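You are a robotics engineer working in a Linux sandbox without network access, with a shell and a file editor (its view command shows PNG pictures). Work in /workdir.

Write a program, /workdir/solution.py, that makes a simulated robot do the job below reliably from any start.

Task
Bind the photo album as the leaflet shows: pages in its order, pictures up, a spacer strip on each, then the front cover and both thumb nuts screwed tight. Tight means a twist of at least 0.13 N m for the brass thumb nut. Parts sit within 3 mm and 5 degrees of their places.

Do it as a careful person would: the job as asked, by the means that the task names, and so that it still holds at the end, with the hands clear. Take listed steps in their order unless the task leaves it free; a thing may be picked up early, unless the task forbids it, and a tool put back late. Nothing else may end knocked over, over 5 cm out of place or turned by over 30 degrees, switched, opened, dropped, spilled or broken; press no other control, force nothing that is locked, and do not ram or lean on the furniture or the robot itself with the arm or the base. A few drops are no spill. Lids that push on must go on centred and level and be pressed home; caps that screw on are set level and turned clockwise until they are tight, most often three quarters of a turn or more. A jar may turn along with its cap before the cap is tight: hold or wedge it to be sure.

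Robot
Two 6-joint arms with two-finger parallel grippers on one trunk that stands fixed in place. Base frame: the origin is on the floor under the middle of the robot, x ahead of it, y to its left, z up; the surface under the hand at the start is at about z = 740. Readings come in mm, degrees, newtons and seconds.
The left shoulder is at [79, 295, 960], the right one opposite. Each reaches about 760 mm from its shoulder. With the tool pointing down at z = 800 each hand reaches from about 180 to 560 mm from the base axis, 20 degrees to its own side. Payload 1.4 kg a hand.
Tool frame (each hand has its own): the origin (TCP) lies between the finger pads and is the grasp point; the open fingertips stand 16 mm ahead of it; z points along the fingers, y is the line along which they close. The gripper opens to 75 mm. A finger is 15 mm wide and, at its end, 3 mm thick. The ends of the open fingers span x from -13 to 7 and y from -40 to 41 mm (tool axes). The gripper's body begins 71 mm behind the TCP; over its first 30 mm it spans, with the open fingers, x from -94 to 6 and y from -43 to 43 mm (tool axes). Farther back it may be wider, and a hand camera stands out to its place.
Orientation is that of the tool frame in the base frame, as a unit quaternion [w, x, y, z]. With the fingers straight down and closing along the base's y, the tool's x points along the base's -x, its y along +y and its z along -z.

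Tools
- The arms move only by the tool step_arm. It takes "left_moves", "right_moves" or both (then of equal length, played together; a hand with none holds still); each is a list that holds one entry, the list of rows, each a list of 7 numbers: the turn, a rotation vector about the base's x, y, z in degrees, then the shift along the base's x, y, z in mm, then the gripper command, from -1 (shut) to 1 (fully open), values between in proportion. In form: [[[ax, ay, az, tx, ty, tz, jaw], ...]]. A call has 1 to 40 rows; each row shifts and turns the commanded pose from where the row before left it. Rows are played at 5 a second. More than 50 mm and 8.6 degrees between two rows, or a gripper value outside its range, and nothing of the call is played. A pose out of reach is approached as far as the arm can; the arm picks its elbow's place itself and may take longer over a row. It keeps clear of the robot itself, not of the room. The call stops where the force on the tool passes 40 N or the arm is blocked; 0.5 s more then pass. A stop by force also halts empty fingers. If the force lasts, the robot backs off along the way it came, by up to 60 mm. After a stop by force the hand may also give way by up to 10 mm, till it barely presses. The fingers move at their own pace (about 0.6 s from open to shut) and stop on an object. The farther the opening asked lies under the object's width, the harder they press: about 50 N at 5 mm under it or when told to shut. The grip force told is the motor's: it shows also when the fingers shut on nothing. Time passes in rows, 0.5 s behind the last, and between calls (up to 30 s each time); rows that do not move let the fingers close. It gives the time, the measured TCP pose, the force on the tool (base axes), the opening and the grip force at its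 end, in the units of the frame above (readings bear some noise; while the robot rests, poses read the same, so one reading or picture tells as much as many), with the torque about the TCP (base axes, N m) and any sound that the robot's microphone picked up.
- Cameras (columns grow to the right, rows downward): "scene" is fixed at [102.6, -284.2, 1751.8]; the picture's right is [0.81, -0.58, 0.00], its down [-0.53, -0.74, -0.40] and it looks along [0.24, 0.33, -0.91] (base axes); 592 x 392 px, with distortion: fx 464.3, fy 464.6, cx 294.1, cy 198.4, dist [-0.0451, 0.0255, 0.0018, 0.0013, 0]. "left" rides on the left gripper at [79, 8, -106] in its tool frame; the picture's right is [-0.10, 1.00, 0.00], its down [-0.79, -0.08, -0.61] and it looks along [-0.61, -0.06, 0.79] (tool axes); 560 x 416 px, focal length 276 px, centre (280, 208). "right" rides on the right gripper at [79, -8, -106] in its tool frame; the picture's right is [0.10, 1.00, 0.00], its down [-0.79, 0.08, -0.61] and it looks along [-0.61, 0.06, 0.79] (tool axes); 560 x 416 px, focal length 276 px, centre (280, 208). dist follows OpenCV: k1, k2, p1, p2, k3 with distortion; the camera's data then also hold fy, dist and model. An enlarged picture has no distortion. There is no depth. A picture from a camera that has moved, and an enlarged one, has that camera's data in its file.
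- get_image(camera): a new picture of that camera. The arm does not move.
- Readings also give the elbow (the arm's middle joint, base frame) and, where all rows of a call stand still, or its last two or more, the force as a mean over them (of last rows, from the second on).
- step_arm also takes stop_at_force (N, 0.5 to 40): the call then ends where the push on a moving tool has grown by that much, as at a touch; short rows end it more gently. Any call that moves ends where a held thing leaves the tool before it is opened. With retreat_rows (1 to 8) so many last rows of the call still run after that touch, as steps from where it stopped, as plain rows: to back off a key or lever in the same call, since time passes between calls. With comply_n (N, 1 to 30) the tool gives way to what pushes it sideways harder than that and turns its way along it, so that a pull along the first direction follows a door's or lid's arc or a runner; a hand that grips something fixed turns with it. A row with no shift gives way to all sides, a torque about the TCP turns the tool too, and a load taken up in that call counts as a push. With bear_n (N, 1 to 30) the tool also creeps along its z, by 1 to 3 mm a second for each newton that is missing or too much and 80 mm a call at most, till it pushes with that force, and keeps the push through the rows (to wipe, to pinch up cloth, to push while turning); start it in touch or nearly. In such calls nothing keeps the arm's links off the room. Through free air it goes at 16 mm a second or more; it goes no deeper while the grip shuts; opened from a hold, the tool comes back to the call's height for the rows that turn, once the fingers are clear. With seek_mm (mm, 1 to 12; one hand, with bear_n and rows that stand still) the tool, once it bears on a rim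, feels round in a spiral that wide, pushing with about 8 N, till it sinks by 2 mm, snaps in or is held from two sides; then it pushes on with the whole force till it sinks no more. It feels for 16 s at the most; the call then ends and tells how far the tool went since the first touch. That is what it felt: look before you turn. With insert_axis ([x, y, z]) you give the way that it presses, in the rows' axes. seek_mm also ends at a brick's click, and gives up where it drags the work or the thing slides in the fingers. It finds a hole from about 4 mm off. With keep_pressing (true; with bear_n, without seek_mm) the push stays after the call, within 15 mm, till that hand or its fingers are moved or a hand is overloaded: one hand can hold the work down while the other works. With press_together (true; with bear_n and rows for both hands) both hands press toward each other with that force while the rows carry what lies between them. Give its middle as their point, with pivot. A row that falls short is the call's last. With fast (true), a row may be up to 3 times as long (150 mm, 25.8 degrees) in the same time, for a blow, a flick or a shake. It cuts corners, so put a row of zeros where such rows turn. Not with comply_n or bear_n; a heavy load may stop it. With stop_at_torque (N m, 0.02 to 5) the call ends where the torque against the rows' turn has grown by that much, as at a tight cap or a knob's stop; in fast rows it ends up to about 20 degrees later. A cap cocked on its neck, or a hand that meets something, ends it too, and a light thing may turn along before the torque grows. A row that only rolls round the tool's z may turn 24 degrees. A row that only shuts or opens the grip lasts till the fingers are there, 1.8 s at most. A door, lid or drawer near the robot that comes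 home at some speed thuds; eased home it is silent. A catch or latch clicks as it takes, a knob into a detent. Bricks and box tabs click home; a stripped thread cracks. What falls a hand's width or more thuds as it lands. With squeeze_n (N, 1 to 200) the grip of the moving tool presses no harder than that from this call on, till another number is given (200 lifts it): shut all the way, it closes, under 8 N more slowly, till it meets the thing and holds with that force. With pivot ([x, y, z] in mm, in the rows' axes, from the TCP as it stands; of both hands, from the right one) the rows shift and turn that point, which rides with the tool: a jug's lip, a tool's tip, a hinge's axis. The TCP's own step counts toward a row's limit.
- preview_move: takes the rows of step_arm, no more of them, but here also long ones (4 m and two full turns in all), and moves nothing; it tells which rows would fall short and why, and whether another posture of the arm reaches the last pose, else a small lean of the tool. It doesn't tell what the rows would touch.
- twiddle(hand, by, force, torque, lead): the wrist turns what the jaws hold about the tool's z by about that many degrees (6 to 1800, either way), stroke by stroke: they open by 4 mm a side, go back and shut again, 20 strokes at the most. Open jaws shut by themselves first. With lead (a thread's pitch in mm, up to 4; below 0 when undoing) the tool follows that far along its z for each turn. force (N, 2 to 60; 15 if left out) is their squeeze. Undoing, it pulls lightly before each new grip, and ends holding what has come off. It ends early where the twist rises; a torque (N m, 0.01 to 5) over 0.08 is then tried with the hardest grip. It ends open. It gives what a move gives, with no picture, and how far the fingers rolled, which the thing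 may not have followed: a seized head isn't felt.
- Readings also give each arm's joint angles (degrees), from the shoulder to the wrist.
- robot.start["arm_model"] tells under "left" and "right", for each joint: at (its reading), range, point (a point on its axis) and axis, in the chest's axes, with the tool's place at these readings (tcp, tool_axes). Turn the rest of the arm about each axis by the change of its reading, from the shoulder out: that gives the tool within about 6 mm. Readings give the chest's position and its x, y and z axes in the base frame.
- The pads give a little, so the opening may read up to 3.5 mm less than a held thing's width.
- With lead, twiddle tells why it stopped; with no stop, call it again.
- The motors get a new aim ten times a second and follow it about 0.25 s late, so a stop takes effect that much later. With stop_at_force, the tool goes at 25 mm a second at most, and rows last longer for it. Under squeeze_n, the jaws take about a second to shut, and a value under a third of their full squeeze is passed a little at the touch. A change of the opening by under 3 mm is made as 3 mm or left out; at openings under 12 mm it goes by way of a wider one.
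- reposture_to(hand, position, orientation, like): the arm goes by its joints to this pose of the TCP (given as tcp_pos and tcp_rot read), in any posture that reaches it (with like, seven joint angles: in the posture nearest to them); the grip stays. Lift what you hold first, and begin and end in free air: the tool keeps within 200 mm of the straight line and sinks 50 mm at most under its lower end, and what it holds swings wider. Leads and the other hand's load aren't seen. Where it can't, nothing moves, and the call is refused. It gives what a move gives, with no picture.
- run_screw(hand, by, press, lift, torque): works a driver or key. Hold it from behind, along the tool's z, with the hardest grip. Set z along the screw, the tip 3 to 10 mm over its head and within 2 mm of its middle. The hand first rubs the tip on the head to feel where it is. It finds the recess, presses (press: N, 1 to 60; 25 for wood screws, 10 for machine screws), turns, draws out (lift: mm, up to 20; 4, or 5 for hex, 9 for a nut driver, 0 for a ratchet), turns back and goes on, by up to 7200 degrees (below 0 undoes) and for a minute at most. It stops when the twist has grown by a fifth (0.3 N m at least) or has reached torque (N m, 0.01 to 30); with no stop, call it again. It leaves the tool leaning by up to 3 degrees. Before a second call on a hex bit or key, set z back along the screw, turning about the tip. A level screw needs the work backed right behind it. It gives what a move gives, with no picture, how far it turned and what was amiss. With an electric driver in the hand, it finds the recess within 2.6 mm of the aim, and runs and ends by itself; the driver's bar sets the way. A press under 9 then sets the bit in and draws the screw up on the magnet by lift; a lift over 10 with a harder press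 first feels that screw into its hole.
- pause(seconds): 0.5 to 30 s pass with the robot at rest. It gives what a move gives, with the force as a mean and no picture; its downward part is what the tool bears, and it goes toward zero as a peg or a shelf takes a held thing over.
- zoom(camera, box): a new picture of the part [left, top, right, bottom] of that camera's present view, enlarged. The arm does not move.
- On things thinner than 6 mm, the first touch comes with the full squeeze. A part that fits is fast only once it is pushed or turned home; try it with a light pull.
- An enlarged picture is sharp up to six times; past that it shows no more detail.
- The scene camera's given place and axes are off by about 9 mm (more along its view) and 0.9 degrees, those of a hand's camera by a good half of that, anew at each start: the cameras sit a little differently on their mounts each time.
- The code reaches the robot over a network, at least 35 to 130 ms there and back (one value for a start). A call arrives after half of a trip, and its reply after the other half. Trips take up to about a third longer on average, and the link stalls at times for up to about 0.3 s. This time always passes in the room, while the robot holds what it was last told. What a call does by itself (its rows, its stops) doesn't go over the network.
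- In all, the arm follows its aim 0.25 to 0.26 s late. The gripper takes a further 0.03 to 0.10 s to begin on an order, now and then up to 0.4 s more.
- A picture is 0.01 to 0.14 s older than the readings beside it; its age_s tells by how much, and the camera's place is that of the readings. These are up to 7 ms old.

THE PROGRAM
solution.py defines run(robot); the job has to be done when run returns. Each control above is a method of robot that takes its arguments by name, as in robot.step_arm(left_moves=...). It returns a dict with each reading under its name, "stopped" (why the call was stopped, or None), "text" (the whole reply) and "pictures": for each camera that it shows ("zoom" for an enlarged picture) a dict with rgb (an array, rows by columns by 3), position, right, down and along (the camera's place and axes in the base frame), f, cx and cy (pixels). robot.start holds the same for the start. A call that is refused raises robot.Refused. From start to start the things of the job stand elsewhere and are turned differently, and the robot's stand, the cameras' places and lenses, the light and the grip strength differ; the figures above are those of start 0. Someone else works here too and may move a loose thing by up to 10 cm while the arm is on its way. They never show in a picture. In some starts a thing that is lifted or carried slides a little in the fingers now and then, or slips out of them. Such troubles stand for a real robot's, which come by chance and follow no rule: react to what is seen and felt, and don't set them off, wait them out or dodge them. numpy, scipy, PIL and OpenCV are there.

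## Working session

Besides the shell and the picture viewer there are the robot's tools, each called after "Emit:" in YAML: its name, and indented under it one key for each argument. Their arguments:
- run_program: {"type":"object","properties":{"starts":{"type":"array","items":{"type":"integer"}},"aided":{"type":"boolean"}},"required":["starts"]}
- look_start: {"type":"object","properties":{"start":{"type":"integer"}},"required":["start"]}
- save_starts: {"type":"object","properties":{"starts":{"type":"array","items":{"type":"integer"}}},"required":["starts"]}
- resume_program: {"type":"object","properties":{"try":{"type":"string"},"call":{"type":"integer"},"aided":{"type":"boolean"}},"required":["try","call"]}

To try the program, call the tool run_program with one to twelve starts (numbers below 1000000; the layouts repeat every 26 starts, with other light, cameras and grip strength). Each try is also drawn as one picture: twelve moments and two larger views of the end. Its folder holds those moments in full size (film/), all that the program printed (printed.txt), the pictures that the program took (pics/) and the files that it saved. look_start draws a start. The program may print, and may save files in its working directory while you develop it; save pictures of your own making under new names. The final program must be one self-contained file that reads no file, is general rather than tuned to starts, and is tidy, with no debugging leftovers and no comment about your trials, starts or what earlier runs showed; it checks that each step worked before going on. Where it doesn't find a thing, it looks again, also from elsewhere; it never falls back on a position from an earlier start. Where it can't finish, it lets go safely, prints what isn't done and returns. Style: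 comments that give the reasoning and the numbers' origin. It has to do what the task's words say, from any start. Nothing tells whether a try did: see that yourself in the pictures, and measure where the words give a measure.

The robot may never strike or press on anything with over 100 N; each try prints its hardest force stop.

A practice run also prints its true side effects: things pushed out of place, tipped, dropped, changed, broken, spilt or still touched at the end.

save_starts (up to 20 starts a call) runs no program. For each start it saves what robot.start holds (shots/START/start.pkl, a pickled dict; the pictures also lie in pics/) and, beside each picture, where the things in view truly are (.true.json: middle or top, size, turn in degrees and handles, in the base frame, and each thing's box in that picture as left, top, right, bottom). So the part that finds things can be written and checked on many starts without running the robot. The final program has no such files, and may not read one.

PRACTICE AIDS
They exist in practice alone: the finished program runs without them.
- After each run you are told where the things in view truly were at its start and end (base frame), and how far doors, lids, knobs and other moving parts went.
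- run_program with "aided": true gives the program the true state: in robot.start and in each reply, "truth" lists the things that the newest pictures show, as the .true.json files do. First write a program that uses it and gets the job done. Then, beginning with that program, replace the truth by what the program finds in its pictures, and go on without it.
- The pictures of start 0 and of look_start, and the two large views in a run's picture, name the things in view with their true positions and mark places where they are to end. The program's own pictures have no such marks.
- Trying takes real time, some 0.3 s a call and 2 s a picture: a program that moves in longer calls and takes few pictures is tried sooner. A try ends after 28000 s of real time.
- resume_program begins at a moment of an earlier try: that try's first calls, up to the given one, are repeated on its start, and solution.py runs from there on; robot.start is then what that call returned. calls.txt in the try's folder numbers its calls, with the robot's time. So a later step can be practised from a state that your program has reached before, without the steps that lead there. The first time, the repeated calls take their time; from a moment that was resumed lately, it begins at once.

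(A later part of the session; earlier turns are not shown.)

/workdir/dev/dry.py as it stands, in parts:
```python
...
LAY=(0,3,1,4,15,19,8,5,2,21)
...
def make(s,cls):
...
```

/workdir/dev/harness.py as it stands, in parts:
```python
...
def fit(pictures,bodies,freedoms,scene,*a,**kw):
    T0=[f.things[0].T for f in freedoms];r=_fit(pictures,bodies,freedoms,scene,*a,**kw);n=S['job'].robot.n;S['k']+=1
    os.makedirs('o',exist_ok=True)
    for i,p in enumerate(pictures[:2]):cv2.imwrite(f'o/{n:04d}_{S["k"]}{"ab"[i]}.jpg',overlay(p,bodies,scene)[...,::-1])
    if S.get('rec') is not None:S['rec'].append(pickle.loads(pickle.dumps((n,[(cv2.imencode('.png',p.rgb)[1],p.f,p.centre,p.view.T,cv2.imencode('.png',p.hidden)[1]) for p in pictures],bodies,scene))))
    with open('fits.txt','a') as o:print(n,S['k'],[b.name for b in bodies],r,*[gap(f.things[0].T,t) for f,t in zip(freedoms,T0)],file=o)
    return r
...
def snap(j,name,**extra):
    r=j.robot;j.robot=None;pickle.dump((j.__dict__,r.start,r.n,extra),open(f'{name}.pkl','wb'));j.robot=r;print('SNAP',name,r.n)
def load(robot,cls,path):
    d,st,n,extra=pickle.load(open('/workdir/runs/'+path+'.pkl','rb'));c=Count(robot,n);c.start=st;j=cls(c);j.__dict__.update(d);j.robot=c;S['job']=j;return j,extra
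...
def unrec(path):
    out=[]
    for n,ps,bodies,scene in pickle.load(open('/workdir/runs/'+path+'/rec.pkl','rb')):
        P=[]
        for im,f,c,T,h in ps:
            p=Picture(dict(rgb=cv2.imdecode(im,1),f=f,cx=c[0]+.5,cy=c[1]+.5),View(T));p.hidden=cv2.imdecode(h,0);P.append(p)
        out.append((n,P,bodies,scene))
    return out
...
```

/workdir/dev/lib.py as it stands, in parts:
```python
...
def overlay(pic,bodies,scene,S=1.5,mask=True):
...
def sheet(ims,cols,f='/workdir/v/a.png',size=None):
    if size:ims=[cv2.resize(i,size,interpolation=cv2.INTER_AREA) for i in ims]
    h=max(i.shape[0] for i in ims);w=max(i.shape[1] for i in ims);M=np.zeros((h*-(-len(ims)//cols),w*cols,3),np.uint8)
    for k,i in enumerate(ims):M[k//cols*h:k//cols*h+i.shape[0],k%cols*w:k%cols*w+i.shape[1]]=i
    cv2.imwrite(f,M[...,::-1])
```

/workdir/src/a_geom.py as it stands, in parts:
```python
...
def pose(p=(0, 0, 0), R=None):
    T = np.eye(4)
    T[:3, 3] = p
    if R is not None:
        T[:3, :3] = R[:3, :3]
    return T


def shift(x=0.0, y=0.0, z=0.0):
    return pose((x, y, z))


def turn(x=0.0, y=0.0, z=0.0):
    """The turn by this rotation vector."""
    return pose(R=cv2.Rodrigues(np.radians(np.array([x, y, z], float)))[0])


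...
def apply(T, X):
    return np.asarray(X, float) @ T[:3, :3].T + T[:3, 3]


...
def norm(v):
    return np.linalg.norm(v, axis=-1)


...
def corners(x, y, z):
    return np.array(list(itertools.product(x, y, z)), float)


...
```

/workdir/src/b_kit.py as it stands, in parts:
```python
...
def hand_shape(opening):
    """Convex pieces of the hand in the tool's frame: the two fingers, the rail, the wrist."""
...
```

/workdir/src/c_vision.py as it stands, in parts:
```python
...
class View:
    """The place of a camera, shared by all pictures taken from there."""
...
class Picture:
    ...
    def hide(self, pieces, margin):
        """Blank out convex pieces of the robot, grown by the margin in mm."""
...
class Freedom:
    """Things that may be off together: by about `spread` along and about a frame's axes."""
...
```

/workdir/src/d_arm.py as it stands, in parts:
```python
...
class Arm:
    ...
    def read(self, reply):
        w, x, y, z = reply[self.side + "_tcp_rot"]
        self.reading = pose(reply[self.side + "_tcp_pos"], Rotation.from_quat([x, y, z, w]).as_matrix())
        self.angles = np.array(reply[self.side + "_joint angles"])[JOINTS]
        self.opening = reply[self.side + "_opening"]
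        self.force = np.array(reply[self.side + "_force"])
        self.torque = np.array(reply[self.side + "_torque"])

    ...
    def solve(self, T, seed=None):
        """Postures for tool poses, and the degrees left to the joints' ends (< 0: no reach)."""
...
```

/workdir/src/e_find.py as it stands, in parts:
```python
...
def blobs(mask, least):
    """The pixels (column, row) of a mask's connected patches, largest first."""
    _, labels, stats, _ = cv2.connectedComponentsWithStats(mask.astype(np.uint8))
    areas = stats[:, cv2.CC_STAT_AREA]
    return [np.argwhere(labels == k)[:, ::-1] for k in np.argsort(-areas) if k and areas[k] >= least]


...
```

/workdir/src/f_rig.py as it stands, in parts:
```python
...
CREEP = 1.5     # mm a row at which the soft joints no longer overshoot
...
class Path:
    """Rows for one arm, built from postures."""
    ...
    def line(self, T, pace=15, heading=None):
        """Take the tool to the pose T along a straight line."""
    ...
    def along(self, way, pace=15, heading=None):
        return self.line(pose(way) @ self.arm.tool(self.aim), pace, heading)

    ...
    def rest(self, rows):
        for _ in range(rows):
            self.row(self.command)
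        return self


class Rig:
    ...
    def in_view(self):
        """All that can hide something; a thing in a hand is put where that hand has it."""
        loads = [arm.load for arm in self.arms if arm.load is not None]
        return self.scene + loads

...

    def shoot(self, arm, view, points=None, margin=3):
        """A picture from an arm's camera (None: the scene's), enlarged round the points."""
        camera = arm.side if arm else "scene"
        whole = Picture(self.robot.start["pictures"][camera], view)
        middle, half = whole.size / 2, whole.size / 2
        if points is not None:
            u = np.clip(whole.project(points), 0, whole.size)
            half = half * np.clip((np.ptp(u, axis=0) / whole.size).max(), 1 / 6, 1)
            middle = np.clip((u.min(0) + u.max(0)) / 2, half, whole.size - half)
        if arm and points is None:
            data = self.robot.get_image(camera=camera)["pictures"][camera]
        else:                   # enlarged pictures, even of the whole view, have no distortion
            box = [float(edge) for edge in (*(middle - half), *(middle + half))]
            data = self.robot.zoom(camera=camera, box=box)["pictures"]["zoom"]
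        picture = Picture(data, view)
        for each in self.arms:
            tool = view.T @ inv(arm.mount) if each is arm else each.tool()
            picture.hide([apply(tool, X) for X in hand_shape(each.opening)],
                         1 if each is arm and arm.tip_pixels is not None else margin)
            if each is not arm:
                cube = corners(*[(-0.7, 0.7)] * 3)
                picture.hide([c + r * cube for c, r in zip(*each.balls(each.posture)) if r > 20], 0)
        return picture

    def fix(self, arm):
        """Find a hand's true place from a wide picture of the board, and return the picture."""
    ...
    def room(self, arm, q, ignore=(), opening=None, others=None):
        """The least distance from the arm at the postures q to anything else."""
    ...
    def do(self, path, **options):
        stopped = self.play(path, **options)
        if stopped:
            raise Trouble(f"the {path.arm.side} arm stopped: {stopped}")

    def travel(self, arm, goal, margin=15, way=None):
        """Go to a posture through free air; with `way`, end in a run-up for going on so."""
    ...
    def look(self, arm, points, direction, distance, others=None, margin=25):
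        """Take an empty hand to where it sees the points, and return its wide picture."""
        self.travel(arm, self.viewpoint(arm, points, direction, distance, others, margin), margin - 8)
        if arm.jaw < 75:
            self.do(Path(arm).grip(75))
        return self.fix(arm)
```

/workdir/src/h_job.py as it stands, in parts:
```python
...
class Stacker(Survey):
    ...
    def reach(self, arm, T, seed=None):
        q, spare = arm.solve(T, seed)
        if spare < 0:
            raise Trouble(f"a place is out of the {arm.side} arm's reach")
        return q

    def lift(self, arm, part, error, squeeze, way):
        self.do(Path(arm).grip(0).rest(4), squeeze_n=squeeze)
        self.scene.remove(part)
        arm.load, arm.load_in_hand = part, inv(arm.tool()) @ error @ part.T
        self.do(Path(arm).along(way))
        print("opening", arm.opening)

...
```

View /workdir/runs/017_start4/film.png

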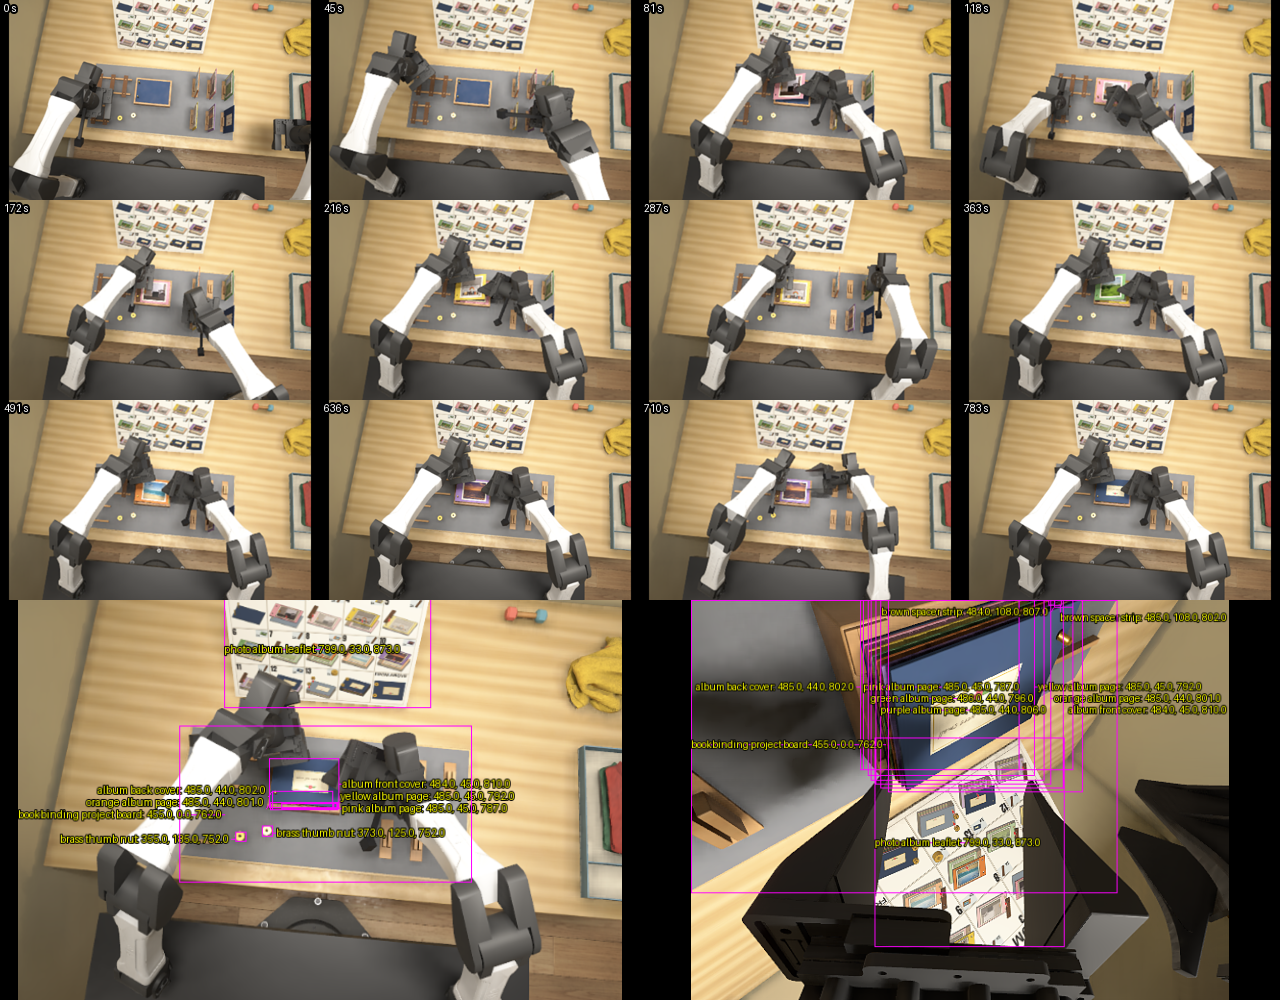

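```bash
cd /workdir && python3 - <<'E'
s=open('src/f_rig.py').read()
s=s.replace('''            tool = view.T @ inv(arm.mount) if each is arm else each.tool()
            picture.hide([apply(tool, X) for X in hand_shape(each.opening)],
                         1 if each is arm and arm.tip_pixels is not None else margin)
''','''            own = view if each is arm else other_view
            tool = each.tool() if own is None else own.T @ inv(each.mount)
            picture.hide([apply(tool, X) for X in hand_shape(each.opening)],
                         margin if own is None or each.tip_pixels is None else 1)
''').replace("points=None, margin=3):","points=None, margin=3, other_view=None):")
open('src/f_rig.py','w').write(s)
E
cat > src/i_nuts.py <<'E'


# ---------------------------------------------------------------- the thumb nuts

NUT_SPACE = corners((-17, 17), (-17, 17), (-16, 14))


def nut_grip(lean, heading):
    """The tool's pose on a nut."""
    return shift(z=NUT_HEIGHT / 2) @ turn(z=heading) @ turn(y=-lean) @ DOWN @ shift(1.5, 0, -13.5 - lean / 25)


class Binder(Stacker):
    def tip(self, x):
        return self.album.T @ shift(x, 0, POST_HEIGHT)

    def plan_strokes(self, x):
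        arm, headings, best = self.left, np.arange(80, -141, -5), (0, None, None)
        for lean in range(14, 45, 6):
            q, spare = arm.solve(np.array([[self.tip(x) @ shift(z=z) @ nut_grip(lean, h) for h in headings] for z in (-11, 8)]).reshape(-1, 4, 4))
            good = ((spare > 5) & (self.room(arm, q, self.stack + [self.album], 40, []) > 10)).reshape(2, -1).all(0)
            for blob in blobs(good[None], 2)[:1]:
                if min(len(blob), 30) > best[0] + 2:
                    best = len(blob), lean, headings[blob[:, 0]]
        count, lean, span = best
        extra = max(0, count - 37) // 2
        return lean, span[extra], span[-1 - extra]

    def take_nut(self, nut, lean):
        arm = self.left
        for heading in (-30, 0, -60, 30):
            grip = nut_grip(lean, heading)
            q, spare = arm.solve(np.array([shift(z=z) @ pose(nut.T[:3, 3]) @ grip for z in (0, 45)]))
            if spare.min() > 4:
                break
        self.travel(arm, q[1], way=DESCENT)
        wide = self.fix(arm)
        print("nut", fit([self.shoot(arm, wide.view, apply(nut.T, NUT_SPACE))], [nut], [Freedom(nut, (2, 2, 0.2, 0, 0, 0))], self.in_view()), nut.T[:3, 3])
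        nut.T = pose(nut.T[:3, 3])
        error = arm.tool() @ arm.mount @ inv(wide.view.T)
        self.do(Path(arm).grip(42).line(error @ shift(z=4) @ nut.T @ grip, 5).rest(1))
        for _ in range(4):
            view = View(inv(error) @ arm.tool() @ arm.mount)
            share = fit([self.shoot(arm, view, apply(nut.T, NUT_SPACE))], [nut], [Freedom(view, (2, 2, 2, 0, 0, 0))], self.in_view())
            miss = gap(view.T @ inv(arm.mount), nut.T @ grip)[:3]
            error = arm.tool() @ arm.mount @ inv(view.T)
            print("  grip miss", miss, share)
            if norm(miss[:2]) < 1.2 and abs(miss[2]) < 1:
                break
            self.do(Path(arm).along(-miss, CREEP).rest(1))
        nut.T = nut.T @ turn(z=heading)
        self.lift(arm, nut, error, 20, (0, 0, 45))

    def see_nut(self, nut, view, spread):
        arm = self.left
        own = View(arm.tool() @ arm.mount)
        own.T = nut.T @ inv(self.nut_in_lens)
        close = self.shoot(arm, own, apply(nut.T, NUT_SPACE * 1.5))
        side = self.shoot(self.right, view, apply(nut.T, NUT_SPACE * 1.5), other_view=own)
        return fit([side, close], [nut, self.album, self.stack[-1]],
                   [Freedom([nut, own], spread), Freedom(nut, (0.3, 0.3, 0.3, 1, 1, 0)),
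                    Freedom([self.album] + self.stack, (0.1, 0.1, 0, 0, 0, 0.05))], self.in_view())
E
cat > solution.py <<'E'
import sys; sys.path.insert(0,'/workdir/dev')
from harness import *
@guarded
def run(robot):
    j,x=load(robot,Binder,'017_start4/navy');a=j.left
    # close views for measuring
    for d in((0,.9,.5),(-1,.2,.5),(0,.3,1)):
        w=j.look(a,SPINE,d,175);lib.fit([w,j.shoot(a,w.view,SPINE)]+[j.shoot(a,w.view,apply(j.tip(x),NUT_SPACE*.5)) for x in(-33,33)],[j.board,j.album,j.stack[-1]],[Freedom(w.view,(1,1,1,.3,.3,.3)),Freedom(j.album,(1,1,0,0,0,.4)),Freedom(j.stack[-1],(1,1,1,.3,.3,.5))],j.in_view(),coarse=False)
        print(j.album.T[:3,3],j.stack[-1].T[:3,3])
    n=j.nuts[0]
    for d in((0,.9,.6),(1,.2,1),(-.3,0,1)):
        w=j.look(a,apply(n.T,NUT_SPACE),d,175);lib.fit([j.shoot(a,w.view,apply(n.T,NUT_SPACE)),w],[j.board,n],[Freedom(n,(1,1,0,0,0,0)),Freedom(w.view,(1,1,1,.3,.3,.3))],j.in_view())
    X=-33;lean,h0,h1=j.plan_strokes(X);print(lean,h0,h1)
    j.take_nut(n,lean)
    own=View(a.tool()@a.mount);print(lib.fit([j.shoot(a,own,apply(n.T,NUT_SPACE))],[n],[Freedom(n,(2,2,2,2,2,0))],[n]),gap(inv(n.T)@a.tool(),nut_grip(lean,0)))
    j.nut_in_lens=inv(own.T)@n.T;a.load_in_hand=a.mount@j.nut_in_lens
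    work=[j.reach(a,j.tip(X)@shift(z=z)@turn(z=h)@inv(a.load_in_hand)) for z,h in[(16,h0-30)]+[(0,h) for h in np.linspace(h0,h1,6)]]
    w=j.look(j.right,apply(j.tip(X),NUT_SPACE),(0.3,-1,.6),210,work)
    j.travel(a,work[0],way=DESCENT);T0=n.T
    print(j.see_nut(n,w.view,(3,3,3,.3,.3,.3)),gap(n.T,T0))
    snap(j,'nut',view=w.view,X=X,plan=(lean,h0,h1))
E
cd dev; cat > t.py <<'E'
from dry import *
for s in LAY:
    j=make(s,Binder);print(j.A,[tuple(map(int,j.plan_strokes(x))) for x in(-33,33)])
E
python3 t.py
```

```text
[435.  45.   0.] [(14, 60, -120), (14, 65, -120)]
[435.  95.   0.] [(14, 65, -115), (14, 65, -115)]
[485.  -5.   0.] [(14, 60, -120), (14, 50, -105)]
[485.  45.   0.] [(14, 65, -120), (14, 65, -115)]
[485.  95.   0.] [(14, 65, -115), (14, 70, -115)]
[485. 145.   0.] [(14, 70, -115), (14, 70, -110)]
[535. -55.   0.] [(20, 35, -100), (38, 25, -85)]
[535.  -5.   0.] [(14, 60, -120), (32, 35, -85)]
[535.  45.   0.] [(14, 65, -120), (44, 50, -95)]
[535.  95.   0.] [(14, 70, -115), (20, 55, -85)]
```

Emit:
resume_program:
  try: "017_start4"
  call: 376
  aided: true

```text
start 4: the program ran to its end; ended at 855 s after 39 calls; force stops 0; side effects: album nut1 is still touched; picture: runs/018_start4/film.png
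truly, at the start (base frame, mm): pink album page middle [530.0, -216.0, 826.0], turned 90.0 degrees; brown spacer strip middle [505.0, 300.0, 760.0], turned -90.0 degrees; yellow album page middle [380.0, -146.0, 826.0], turned 90.0 degrees; brown spacer strip middle [505.0, 240.0, 760.0], turned -90.0 degrees; green album page middle [530.0, -286.0, 826.0], turned 90.0 degrees; brown spacer strip middle [505.0, 180.0, 760.0], turned -90.0 degrees; orange album page middle [530.0, -146.0, 826.0], turned 90.0 degrees; brown spacer strip middle [370.0, 305.0, 760.0], turned -90.0 degrees; purple album page middle [380.0, -216.0, 826.0], turned 90.0 degrees; brown spacer strip middle [370.0, 250.0, 760.0], turned -90.0 degrees; album front cover middle [380.0, -290.0, 826.0], turned -48.0 degrees; brass thumb nut middle [355.0, 185.0, 752.0], turned 90.0 degrees; brass thumb nut middle [373.0, 125.0, 752.0], turned 110.0 degrees; album back cover middle [485.0, 45.0, 802.0], turned -90.0 degrees; bookbinding project board middle [455.0, 0.0, 762.0], turned -90.0 degrees; keepsake box middle [465.0, -735.0, 755.0], turned -90.0 degrees
truly, at the end (base frame, mm): pink album page middle [485.0, 45.0, 787.0], turned -90.0 degrees; brown spacer strip middle [484.0, 108.0, 797.0], turned -90.0 degrees; yellow album page middle [485.0, 45.0, 792.0], turned -90.0 degrees; brown spacer strip middle [484.0, 108.0, 807.0], turned -90.0 degrees; green album page middle [486.0, 44.0, 796.0], turned -90.0 degrees; brown spacer strip middle [485.0, 108.0, 802.0], turned -90.0 degrees; orange album page middle [485.0, 44.0, 801.0], turned -90.0 degrees; brown spacer strip middle [484.0, 109.0, 793.0], turned -90.0 degrees; purple album page middle [485.0, 44.0, 806.0], turned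 -90.0 degrees; brown spacer strip middle [485.0, 108.0, 788.0], turned -90.0 degrees; album front cover middle [484.0, 45.0, 810.0], turned -90.0 degrees; brass thumb nut middle [355.0, 185.0, 752.0], turned 90.0 degrees; brass thumb nut middle [451.0, 108.0, 845.0], turned 176.0 degrees; album back cover middle [485.0, 44.0, 802.0], turned -90.0 degrees; bookbinding project board middle [455.0, 0.0, 762.0], turned -90.0 degrees; photo album leaflet middle [799.0, 33.0, 873.0], turned -89.0 degrees
```

```bash
cd /workdir/dev && cat ../runs/018_start4/log.txt; cat > t.py <<'E'
from harness import *
R=unrec('018_start4');ims=[]
for n,P,b,s in R:
    if len(P)==4:ims.append(overlay(P[2],b,s,1))
n,P,b,s=[r for r in R if len(r[1])==2][0];ims.append(overlay(P[0],b,s,1))
n,P,b,s=R[-1];ims+=[overlay(p,b,s,1) for p in P]
sheet(ims,3)
E
python3 t.py
```

```text
[ -1.09  62.79 785.  ] [ -1.47  66.5  808.16]
[ -1.13  63.16 785.  ] [ -1.47  67.14 808.39]
[ -1.   63.5 785. ] [ -1.33  67.29 808.64]
14 65 -120
nut [0.77] [-112.4    80.06  747.16]
  grip miss [ 2.63 -1.38  6.11] [0.96]
  grip miss [ 0.15 -0.71 -0.46] [0.96]
opening 21.1
[0.96] [-1.3  -0.06 -2.09  0.7  -0.06  0.31]
[0.95 0.68 0.34] [ 0.75  1.46 -1.2  -0.15  0.26 -0.09]
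SNAP nut 415
```

View /workdir/v/a.png

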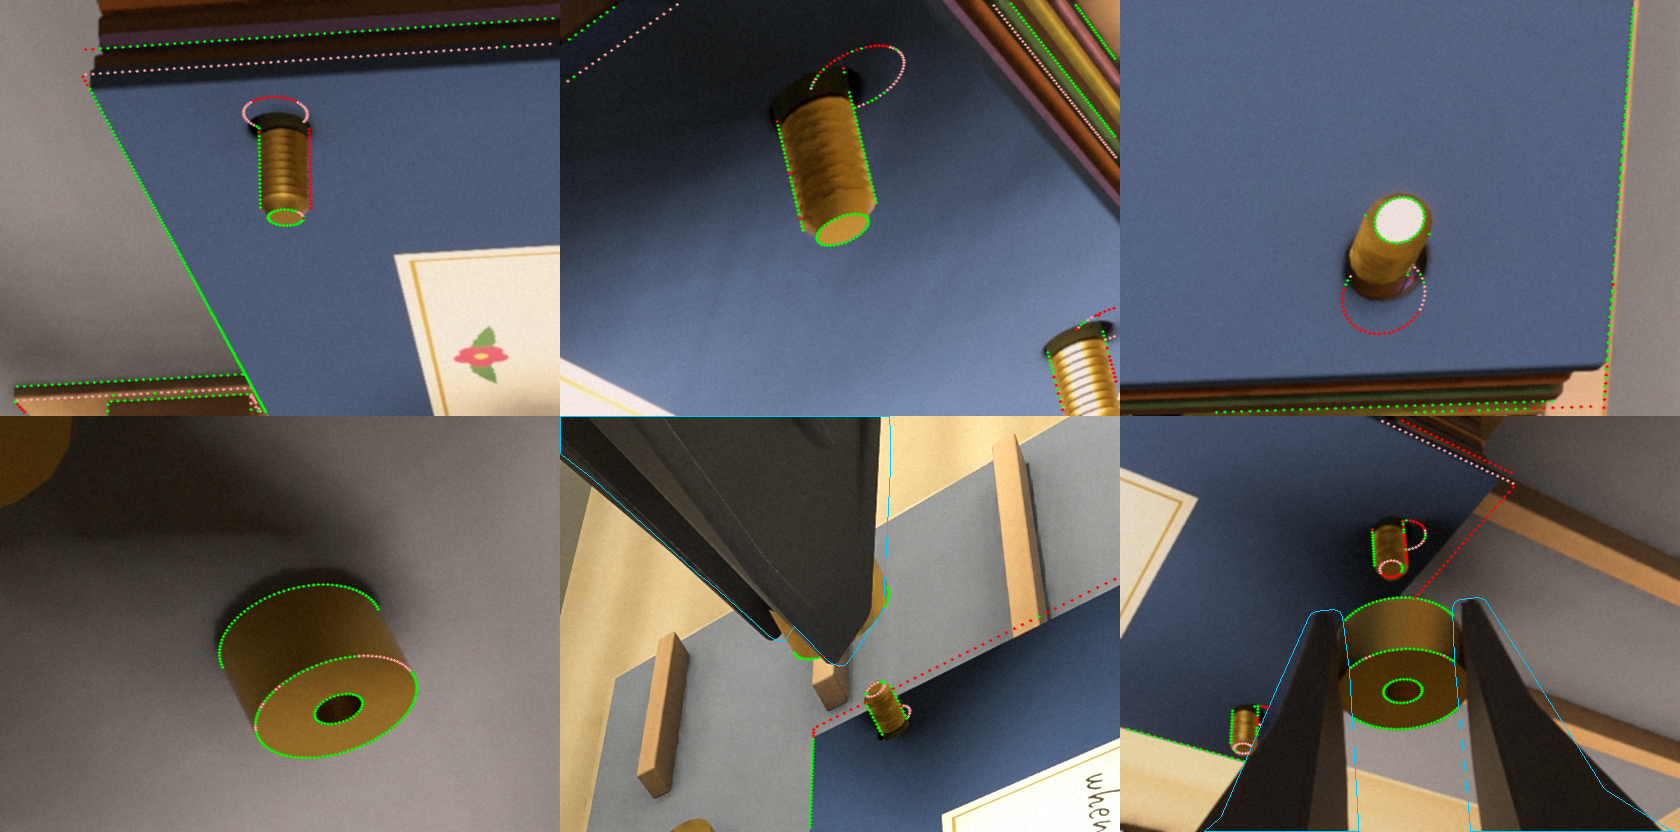

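```bash
cd /workdir; ls; ls src runs | head -80; wc -l src/*.py dev/*.py 2>/dev/null
```

```text
dev
mont.py
pics
runs
shots
solution.py
src
start0
v
runs:
003_start0
004_start0
005_start0
005_start4
005_start7
006_start4
007_start4
007_start7
008_start4
009_start4
010_start4
011_start4
012_start4
013_start4
014_start4
015_start4
016_start4
017_start4
018_start4

src:
a_geom.py
b_kit.py
c_vision.py
d_arm.py
e_find.py
f_rig.py
g_survey.py
h_job.py
i_nuts.py
   78 src/a_geom.py
  104 src/b_kit.py
  232 src/c_vision.py
  176 src/d_arm.py
   78 src/e_find.py
  273 src/f_rig.py
   90 src/g_survey.py
  135 src/h_job.py
   62 src/i_nuts.py
   28 dev/ba.py
   67 dev/base.py
   46 dev/dry.py
   47 dev/harness.py
   26 dev/kin.py
   21 dev/lib.py
   30 dev/meas.py
   26 dev/ortho.py
   17 dev/plot.py
    7 dev/t.py
  150 dev/vis0.py
 1693 total
```

```bash
cd /workdir; cat src/a_geom.py src/b_kit.py src/c_vision.py
```

```text
import itertools

import cv2
import numpy as np
from numpy.linalg import inv
from scipy.optimize import least_squares, linear_sum_assignment
from scipy.spatial.distance import cdist
from scipy.spatial.transform import Rotation


# ---------------------------------------------------------------- rigid motions
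# Poses are 4 x 4 matrices in mm; angles are in degrees throughout.

def pose(p=(0, 0, 0), R=None):
    T = np.eye(4)
    T[:3, 3] = p
    if R is not None:
        T[:3, :3] = R[:3, :3]
    return T


def shift(x=0.0, y=0.0, z=0.0):
    return pose((x, y, z))


def turn(x=0.0, y=0.0, z=0.0):
    """The turn by this rotation vector."""
    return pose(R=cv2.Rodrigues(np.radians(np.array([x, y, z], float)))[0])


def from_axes(p, axes):
    """A pose from three told axes, which are rounded and so not quite square."""
    return pose(p, Rotation.from_matrix(np.array(axes, float).T).as_matrix())


def motion(d):
    """The pose with shift d[:3] and rotation vector d[3:]."""
    return pose(d[:3], turn(*d[3:]))


def about(point, R):
    """The turn R about a point."""
    return pose(point - R[:3, :3] @ point, R)


def apply(T, X):
    return np.asarray(X, float) @ T[:3, :3].T + T[:3, 3]


def gap(A, B):
    """Shift and turn that lead from pose B to pose A (also for stacks of poses)."""
    R = A[..., :3, :3] @ np.swapaxes(B[..., :3, :3], -1, -2)
    return np.concatenate([A[..., :3, 3] - B[..., :3, 3],
                           Rotation.from_matrix(R).as_rotvec(degrees=True)], -1)


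def norm(v):
    return np.linalg.norm(v, axis=-1)


def unit(v):
    v = np.asarray(v, float)
    return v / np.maximum(norm(v), 1e-9)[..., None]


def tilt_of(T):
    return np.degrees(np.arccos(np.clip(T[2, 2], -1, 1)))


def heading_of(T):
    return np.degrees(np.arctan2(T[1, 0], T[0, 0]))


def corners(x, y, z):
    return np.array(list(itertools.product(x, y, z)), float)


DOWN = turn(y=180)      # the tool with its fingers straight down


# ---------------------------------------------------------------- the kit
# Sizes of the kit in mm, measured in enlarged pictures. Everything is reckoned in the
# board's frame: origin on the floor under the middle of the jig, y from the racks toward
# the posts, z up. Where the board and the loose parts are is found anew in the pictures.

TABLE_Z, MAT_Z, RAIL_Z, JIG_Z = 740.0, 747.0, 759.0, 782.0
POST_X, POST_RADIUS, POST_HEIGHT, HOLE_RADIUS = 33.0, 3.0, 37.3, 3.75
NUT_RADIUS, NUT_HEIGHT = 10.75, 11.0
SLOTS = list(itertools.product((45, -105), (-195, -265, -335)))     # x, y of the racks
RAILS = ((20, 105, 275), (-115, 190, 275))                          # x, from y, to y

COLOURS = dict(wood=(215, 175, 120), mat=(135, 135, 135), blue=(75, 98, 145),
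               brown=(115, 78, 53), white=(220, 216, 200), brass=(200, 160, 50),
               navy=(40, 55, 90), pink=(200, 125, 140), yellow=(190, 165, 42),
               green=(90, 150, 68), orange=(195, 103, 37), purple=(115, 78, 152))
GLARE = (255, 250, 200)             # brass that mirrors the lamp
PAGE_COLOURS = ("green", "orange", "pink", "purple", "yellow")

# Logarithms of R, G, B -> brightness and two hue values, which shade leaves nearly alone.
MIX = np.array([[0.3, 2, 1], [0.5, -2, 1], [0.2, 0, -2]], np.float32)


def tone(rgb):
    return np.log(np.asarray(rgb, np.float32) + 12) @ MIX


class Body:
    """A rigid thing of boxes and upright cylinders; holes go through its first box."""

    def __init__(self, name, T, colour="wood", thickness=0.0):
        self.name, self.T, self.colour, self.thickness = name, T, colour, thickness
        self.boxes, self.rods, self.holes, self.rings = [], [], [], []

    def box(self, x, y, z, colour=None):
        span = np.sort(np.array([x, y, z], float), axis=1).T
        self.boxes.append((span, tone(COLOURS[colour or self.colour])))
        return self

    def punch(self):
        self.holes = [np.array([-POST_X, 0]), np.array([POST_X, 0])]
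        self.rings = [(x, z, HOLE_RADIUS) for x in (-POST_X, POST_X) for z in (0, self.thickness)]
        return self

    def spans(self):
        """Boxes round all its pieces."""
        return [span for span, _ in self.boxes] + [
            np.array([[x - r, -r, 0], [x + r, r, top]]) for x, top, r in self.rods]


def make_board():
    board = Body("board", np.eye(4)).box((-190, 130), (-385, 295), (TABLE_Z, 746))
    board.box((-185, 125), (-380, 290), (746, MAT_Z), "mat")
    board.box((-61, 61), (-83, 83), (MAT_Z, JIG_Z))
    for i, j in itertools.product((-1, 1), repeat=2):       # the jig's corner brackets
        board.box((53.5 * i, 60.4 * i), (59.4 * j, 75.5 * j), (JIG_Z, 785))
        board.box((37.4 * i, 60.4 * i), (75.5 * j, 82.4 * j), (JIG_Z, 785))
    for (x, y0, y1), i in itertools.product(RAILS, (-1, 1)):
        board.box((x + 31 * i, x + 39 * i), (y0, y1), (MAT_Z, RAIL_Z))
    for x, y in SLOTS:
        board.box((x - 45, x + 45), (y - 14, y + 14), (MAT_Z, 751))
        for j in (-1, 1):
            board.box((x - 20, x + 20), (y + 1.5 * j, y + 9.5 * j), (751, 769))
    return board


# Sheets and strips have their origin on the underside, midway between the holes.

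def make_sheet(colour, T):
    if colour == "navy":
        return Body("front cover", T, colour, 3).box((-53, 53), (-139, 11), (0, 3)).punch()
    page = Body(colour + " page", T, colour, 2).box((-53, 53), (-139, 11), (0, 2))
    return page.box((-45, 45), (-127, -18), (2, 4.5), "white").punch()


def make_spacer(T):
    return Body("spacer strip", T, "brown", 3).box((-53, 53), (-10, 10), (0, 3)).punch()


def make_nut(T):
    nut = Body("thumb nut", T, "brass", NUT_HEIGHT)
    nut.rods = [(0, NUT_HEIGHT, NUT_RADIUS)]
    nut.rings = [(0, 0, NUT_RADIUS), (0, NUT_HEIGHT, NUT_RADIUS), (0, NUT_HEIGHT, 3.2)]
    return nut


def make_album():
    """The back cover in the jig; its origin is on its top, midway between the posts."""
    album = Body("back cover", shift(0, 64, JIG_Z + 3), "blue").box((-53, 53), (-139, 11), (-3, 0))
    album.rods = [(x, POST_HEIGHT - 1, POST_RADIUS) for x in (-POST_X, POST_X)]
    album.rings = [(x, POST_HEIGHT, 2.1) for x in (-POST_X, POST_X)]    # the chamfered tips
    return album


def hand_shape(opening):
    """Convex pieces of the hand in the tool's frame: the two fingers, the rail, the wrist."""
    pieces = [corners((-94, 6), (-43, 43), (-65, -82)), corners((-73, -15), (-29, 29), (-82, -195)),
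              corners((-84, 2), (-opening / 2 - 5, opening / 2 + 5), (-58, -65))]
    sections = ((16, -6, 3), (-2, -21, 7), (-30, -41, 13), (-50, -70, 29), (-66, -86, 30))
    for side, (near, far) in itertools.product((-1, 1), zip(sections, sections[1:])):
        pieces.append(np.vstack([corners((back, 5), side * (opening / 2 + np.array([0, thick])), [z])
                                 for z, back, thick in (near, far)]))
    return pieces


# ---------------------------------------------------------------- fitting things to pictures
# The outlines of the modelled things are drawn into a picture, the nearest true edges are
# looked up across them, and cameras or things are moved till both agree.

class View:
    """The place of a camera, shared by all pictures taken from there."""

    def __init__(self, T):
        self.T = T


class Picture:
    def __init__(self, data, view):
        self.rgb, self.view, self.f = data["rgb"], view, data["f"]
        self.centre = np.array([data["cx"], data["cy"]]) - 0.5
        self.size = np.array(self.rgb.shape[1::-1])
        self.hidden = np.zeros(self.rgb.shape[:2], np.uint8)
        self.slopes = {}

    def project(self, X):
        x = apply(inv(self.view.T), X)
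        return self.f * x[..., :2] / np.maximum(x[..., 2:], 1e-3) + self.centre

    def rays(self, u):
        x = (np.asarray(u, float) - self.centre) / self.f
        return unit(np.concatenate([x, np.ones_like(x[..., :1])], -1) @ self.view.T[:3, :3].T)

    def on_level(self, u, z):
        """Where the rays through these pixels meet the height z."""
        d, eye = self.rays(u), self.view.T[:3, 3]
        return eye + d * (z - eye[2]) / d[..., 2:]

    def hide(self, pieces, margin):
        """Blank out convex pieces of the robot, grown by the margin in mm."""
        for X in pieces:
            depth = apply(inv(self.view.T), X)[:, 2]
            if depth.min() > 5:
                hull = cv2.convexHull(np.clip(self.project(X), -2e4, 2e4).astype(np.int32))
                cv2.fillConvexPoly(self.hidden, hull, 1)
                width = min(400, int(2 * margin * self.f / depth.mean()) + 3)
                cv2.polylines(self.hidden, [hull], True, 1, width)

    def shows(self, u):
        inside = ((u > 3) & (u < self.size - 4)).all(-1)
        at = np.where(inside[..., None], u, 0).astype(int)
        return inside & (self.hidden[at[..., 1], at[..., 0]] == 0)

    def edge_strength(self, u, normal, change, blur):
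        """How much the pixels u (points x tries) look like edges with this change of tone."""
        if blur not in self.slopes:
            rgb = self.rgb.astype(np.float32)
            soft = cv2.GaussianBlur(rgb, (0, 0), blur)
            # Scaled so that a step reads as its relative height, whatever the blur.
            scale = 0.31 * np.hypot(blur, 1) / (cv2.GaussianBlur(rgb, (0, 0), 3 * blur + 3) + 12)
            self.slopes[blur] = [(cv2.Sobel(soft, -1, a, 1 - a) * scale).astype(np.float32) @ MIX
                                 for a in (1, 0)]
        gx, gy = (cv2.remap(g, u.astype(np.float32), None, cv2.INTER_LINEAR) for g in self.slopes[blur])
        g = gx * normal[:, None, :1] + gy * normal[:, None, 1:]
        # Which side is brighter depends on the light; which way the hue changes does not.
        bright, hue = abs(g[..., 0]), (g[..., 1:] * unit(change[:, None, 1:])).sum(-1)
        return np.where(changes_hue(change)[:, None], np.maximum(0, 0.6 * hue + 0.8 * bright), bright)


def changes_hue(change):
    return norm(change[:, 1:]) > 0.3


def cast(bodies, eye, rays):
    """Distance and tone of what each ray meets first."""
    nearest = np.full(len(rays), 1e5)
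    tones = np.tile(tone(COLOURS["wood"]), (len(rays), 1))
    for body in bodies:
        o, d = apply(inv(body.T), eye), rays @ body.T[:3, :3] + 1e-12
        for k, (span, colour) in enumerate(body.boxes):
            a, b = ((span - o)[:, :, None] / d.T)
            enter, leave = np.minimum(a, b).max(0), np.maximum(a, b).min(0)
            hit = (enter < leave) & (enter > 0) & (enter < nearest)
            for hole in body.holes if k == 0 and hit.any() else ():
                hit &= np.maximum(*(norm(o[:2] + t[:, None] * d[:, :2] - hole)
                                    for t in (enter, leave))) > HOLE_RADIUS
            nearest[hit], tones[hit] = enter[hit], colour
        for x, top, r in body.rods:
            across, flat = o[:2] - (x, 0), (d[:, :2] ** 2).sum(1)
            middle = -(d[:, :2] @ across) / flat
            half = np.sqrt(np.maximum(middle ** 2 - (across @ across - r * r) / flat, 0))
            a, b = -o[2] / d[:, 2], (top - o[2]) / d[:, 2]
            enter = np.maximum(middle - half, np.minimum(a, b))
            hit = (enter < np.minimum(middle + half, np.maximum(a, b))) & (enter > 0) & (enter < nearest)
            nearest[hit], tones[hit] = enter[hit], tone(COLOURS["brass"])
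    return nearest, tones


def outline(body, eye, f):
    """Points and tangents, about 7 pixels apart, on the edges that face the eye."""
    o, points, tangents = apply(inv(body.T), eye), [], []

    def line(p, q, pixels=7):
        n = int(norm(q - p) * f / norm(o - np.clip(o, p, q)) / pixels) + 1
        points.append(p + (q - p) * ((np.arange(n) + 0.5) / n)[:, None])
        tangents.append(np.broadcast_to((q - p) / norm(q - p), (n, 3)))

    for span, _ in body.boxes:
        facing = np.array([o < span[0], o > span[1]])
        for k, i, j in itertools.product(range(3), (0, 1), (0, 1)):
            a, b = (k + 1) % 3, (k + 2) % 3
            if (facing[i, a] or facing[j, b]) and span[1, k] - span[0, k] > 5:
                ends = span.copy()
                ends[:, a], ends[:, b] = span[i, a], span[j, b]
                line(*ends)
    for x, top, r in body.rods:
        v = unit(o[:2] - (x, 0))
        for side in (-r, r):
            foot = np.array([x - side * v[1], side * v[0], 0])
            line(foot, foot + (0, 0, top), 4)
    for x, z, r in body.rings:
        a = np.linspace(0, 2 * np.pi, int(1.5 * r * f / norm(o - (x, 0, z))) + 6, endpoint=False)
        points.append(np.c_[x + r * np.cos(a), r * np.sin(a), np.full_like(a, z)])
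        tangents.append(np.c_[-np.sin(a), np.cos(a), 0 * a])
    return apply(body.T, np.vstack(points)), np.vstack(tangents) @ body.T[:3, :3].T


class Edges:
    """The points of some bodies' outlines that a picture should show."""

    def __init__(self, picture, bodies, scene):
        eye = picture.view.T[:3, 3]
        lines = [outline(body, eye, picture.f) for body in bodies]
        owner = np.repeat(np.arange(len(bodies)), [len(X) for X, _ in lines])
        X, tangent = (np.vstack(part) for part in zip(*lines))
        shown = picture.shows(picture.project(X))
        X, tangent, owner = X[shown], tangent[shown], owner[shown]
        u = picture.project(X)
        normal = unit(picture.project(X + 0.1 * tangent) - u)[:, ::-1] * (-1, 1)
        depth, tones = cast(bodies + [body for body in scene if body not in bodies], eye,
                            picture.rays(np.vstack([u, u + 0.7 * normal, u - 0.7 * normal])))
        _, ahead, behind = np.split(tones, 3)
        seen = depth[:len(u)] > norm(X - eye) - 0.4
        self.picture, self.X, self.u, self.owner = picture, X[seen], u[seen], owner[seen]
        self.normal, self.change = normal[seen].astype(np.float32), (ahead - behind)[seen]
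        self.telling = changes_hue(self.change)

    def flow(self, freedom, bodies):
        """Pixels that each point moves by for one spread of each of the freedom's six ways."""
        moved = np.array([body in freedom.things for body in bodies], float)[self.owner]
        sign = moved - (self.picture.view in freedom.things)
        step = 1e-3 * sign[:, None, None] * freedom.speeds(self.X)
        return (self.picture.project(self.X[:, None] + step) - self.u[:, None]) / 1e-3

    def candidates(self, reach):
        """Offsets along the normals at which the picture has edges, and their weights."""
        s = np.arange(-reach - 1.0, reach + 2)
        g = self.picture.edge_strength(self.u[:, None] + s[:, None] * self.normal[:, None],
                                       self.normal, self.change, 1.2)
        a, b, c = g[:, :-2], g[:, 1:-1], g[:, 2:]
        weight = np.where((b >= a) & (b > c) & (b > 0.1), np.minimum(b / 0.6, 1), 0)
        return (s[1:-1] + 0.5 * (a - c) / np.minimum(a - 2 * b + c, -1e-6),
                weight * np.where(self.telling, 1, 0.4)[:, None])


class Freedom:
    """Things that may be off together: by about `spread` along and about a frame's axes."""

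    def __init__(self, things, spread, frame=None):
        self.things = things if isinstance(things, list) else [things]
        self.spread = np.array(spread, float)
        self.frame = self.things[0].T if frame is None else frame
        self.used = np.zeros(6)

    def speeds(self, X):
        axes = self.frame[:3, :3].T
        swing = np.radians(np.cross(axes, (X - self.frame[:3, 3])[:, None]))
        return np.concatenate([np.broadcast_to(axes, swing.shape), swing], 1) * self.spread[:, None]

    def move(self, x):
        step = self.frame @ motion(self.spread * x) @ inv(self.frame)
        self.used, self.frame = self.used + x, step @ self.frame
        for thing in self.things:
            thing.T = step @ thing.T


def search(edges, freedom, bodies):
    """Try thousands of places within the freedom, from a blurred picture to the sharp one."""
    rng = np.random.default_rng(0)
    some = rng.permutation(np.flatnonzero(edges.telling))[:250]
    flow = edges.flow(freedom, bodies)[some]
    power, ways = np.linalg.eigh(np.einsum("nia,nja->ij", flow, flow) / len(some))
    pixels = np.sqrt(np.maximum(power, 1e-9))
    tries = np.vstack([np.zeros(6), rng.normal(size=(3000, 6))])
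    for blur in (5, 3, 3, 2, 1.2):
        if blur <= max(norm(pixels), 2):
            u = edges.u[some, None] + tries @ flow
            strength = edges.picture.edge_strength(u, edges.normal[some], edges.change[some], blur)
            score = np.minimum(strength, 0.6).mean(0) - 0.002 * (tries ** 2).sum(1)
            best = tries[np.argsort(-score)[:25]]
            scatter = (rng.normal(size=(1250, 6)) * np.minimum(0.6, 0.7 * blur / pixels)) @ ways.T
            tries = np.vstack([best, np.repeat(best, 50, 0) + scatter])
    freedom.move(tries[0])


def fit(pictures, bodies, freedoms, scene, coarse=True):
    """Move what is free till the bodies' outlines lie on the pictures' edges.

    With `coarse`, the first freedom is searched in the first picture beforehand. Returns
    for each body the share of its visible outline that found an edge (0 if it is unseen).
    """
    if coarse:
        edges = Edges(pictures[0], [b for b in bodies if b in freedoms[0].things] or bodies, scene)
        if edges.telling.sum() > 10:
            search(edges, freedoms[0], [b for b in bodies if b in freedoms[0].things] or bodies)
    for widths in ((4, 3, 2, 1.5), (1.5, 1, 0.8, 0.8)):
        sets = [e for e in (Edges(picture, bodies, scene) for picture in pictures) if len(e.u)]
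        if not sets:
            return np.zeros(len(bodies))
        A = np.vstack([np.hstack([np.einsum("nia,na->ni", e.flow(freedom, bodies), e.normal)
                                  for freedom in freedoms]) for e in sets])
        offsets, weights = (np.vstack(part) for part in
                            zip(*(e.candidates(int(2 * widths[0] + 1)) for e in sets)))
        used = np.concatenate([freedom.used for freedom in freedoms])
        x, rows = np.zeros(len(used)), np.arange(len(A))
        for width in np.repeat(widths, 3):
            pull = weights / (1 + ((offsets - (A @ x)[:, None]) / width) ** 2) ** 2
            choice = pull.argmax(1)
            # Neighbouring points err alike, so each counts as if it were good to 1.5 pixels.
            weight, offset = pull[rows, choice] / 1.5 ** 2, offsets[rows, choice]
            x = np.linalg.solve((A.T * weight) @ A + np.eye(len(x)), (A.T * weight) @ offset - used)
        for freedom, part in zip(freedoms, x.reshape(-1, 6)):
            freedom.move(part)
    owner, telling = (np.concatenate([getattr(e, key) for e in sets]) for key in ("owner", "telling"))
    found = telling & (weight > 0) & (abs(offset - A @ x) < 1.3)
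    return np.bincount(owner, found, len(bodies)) / (np.bincount(owner, telling, len(bodies)) + 4)
```

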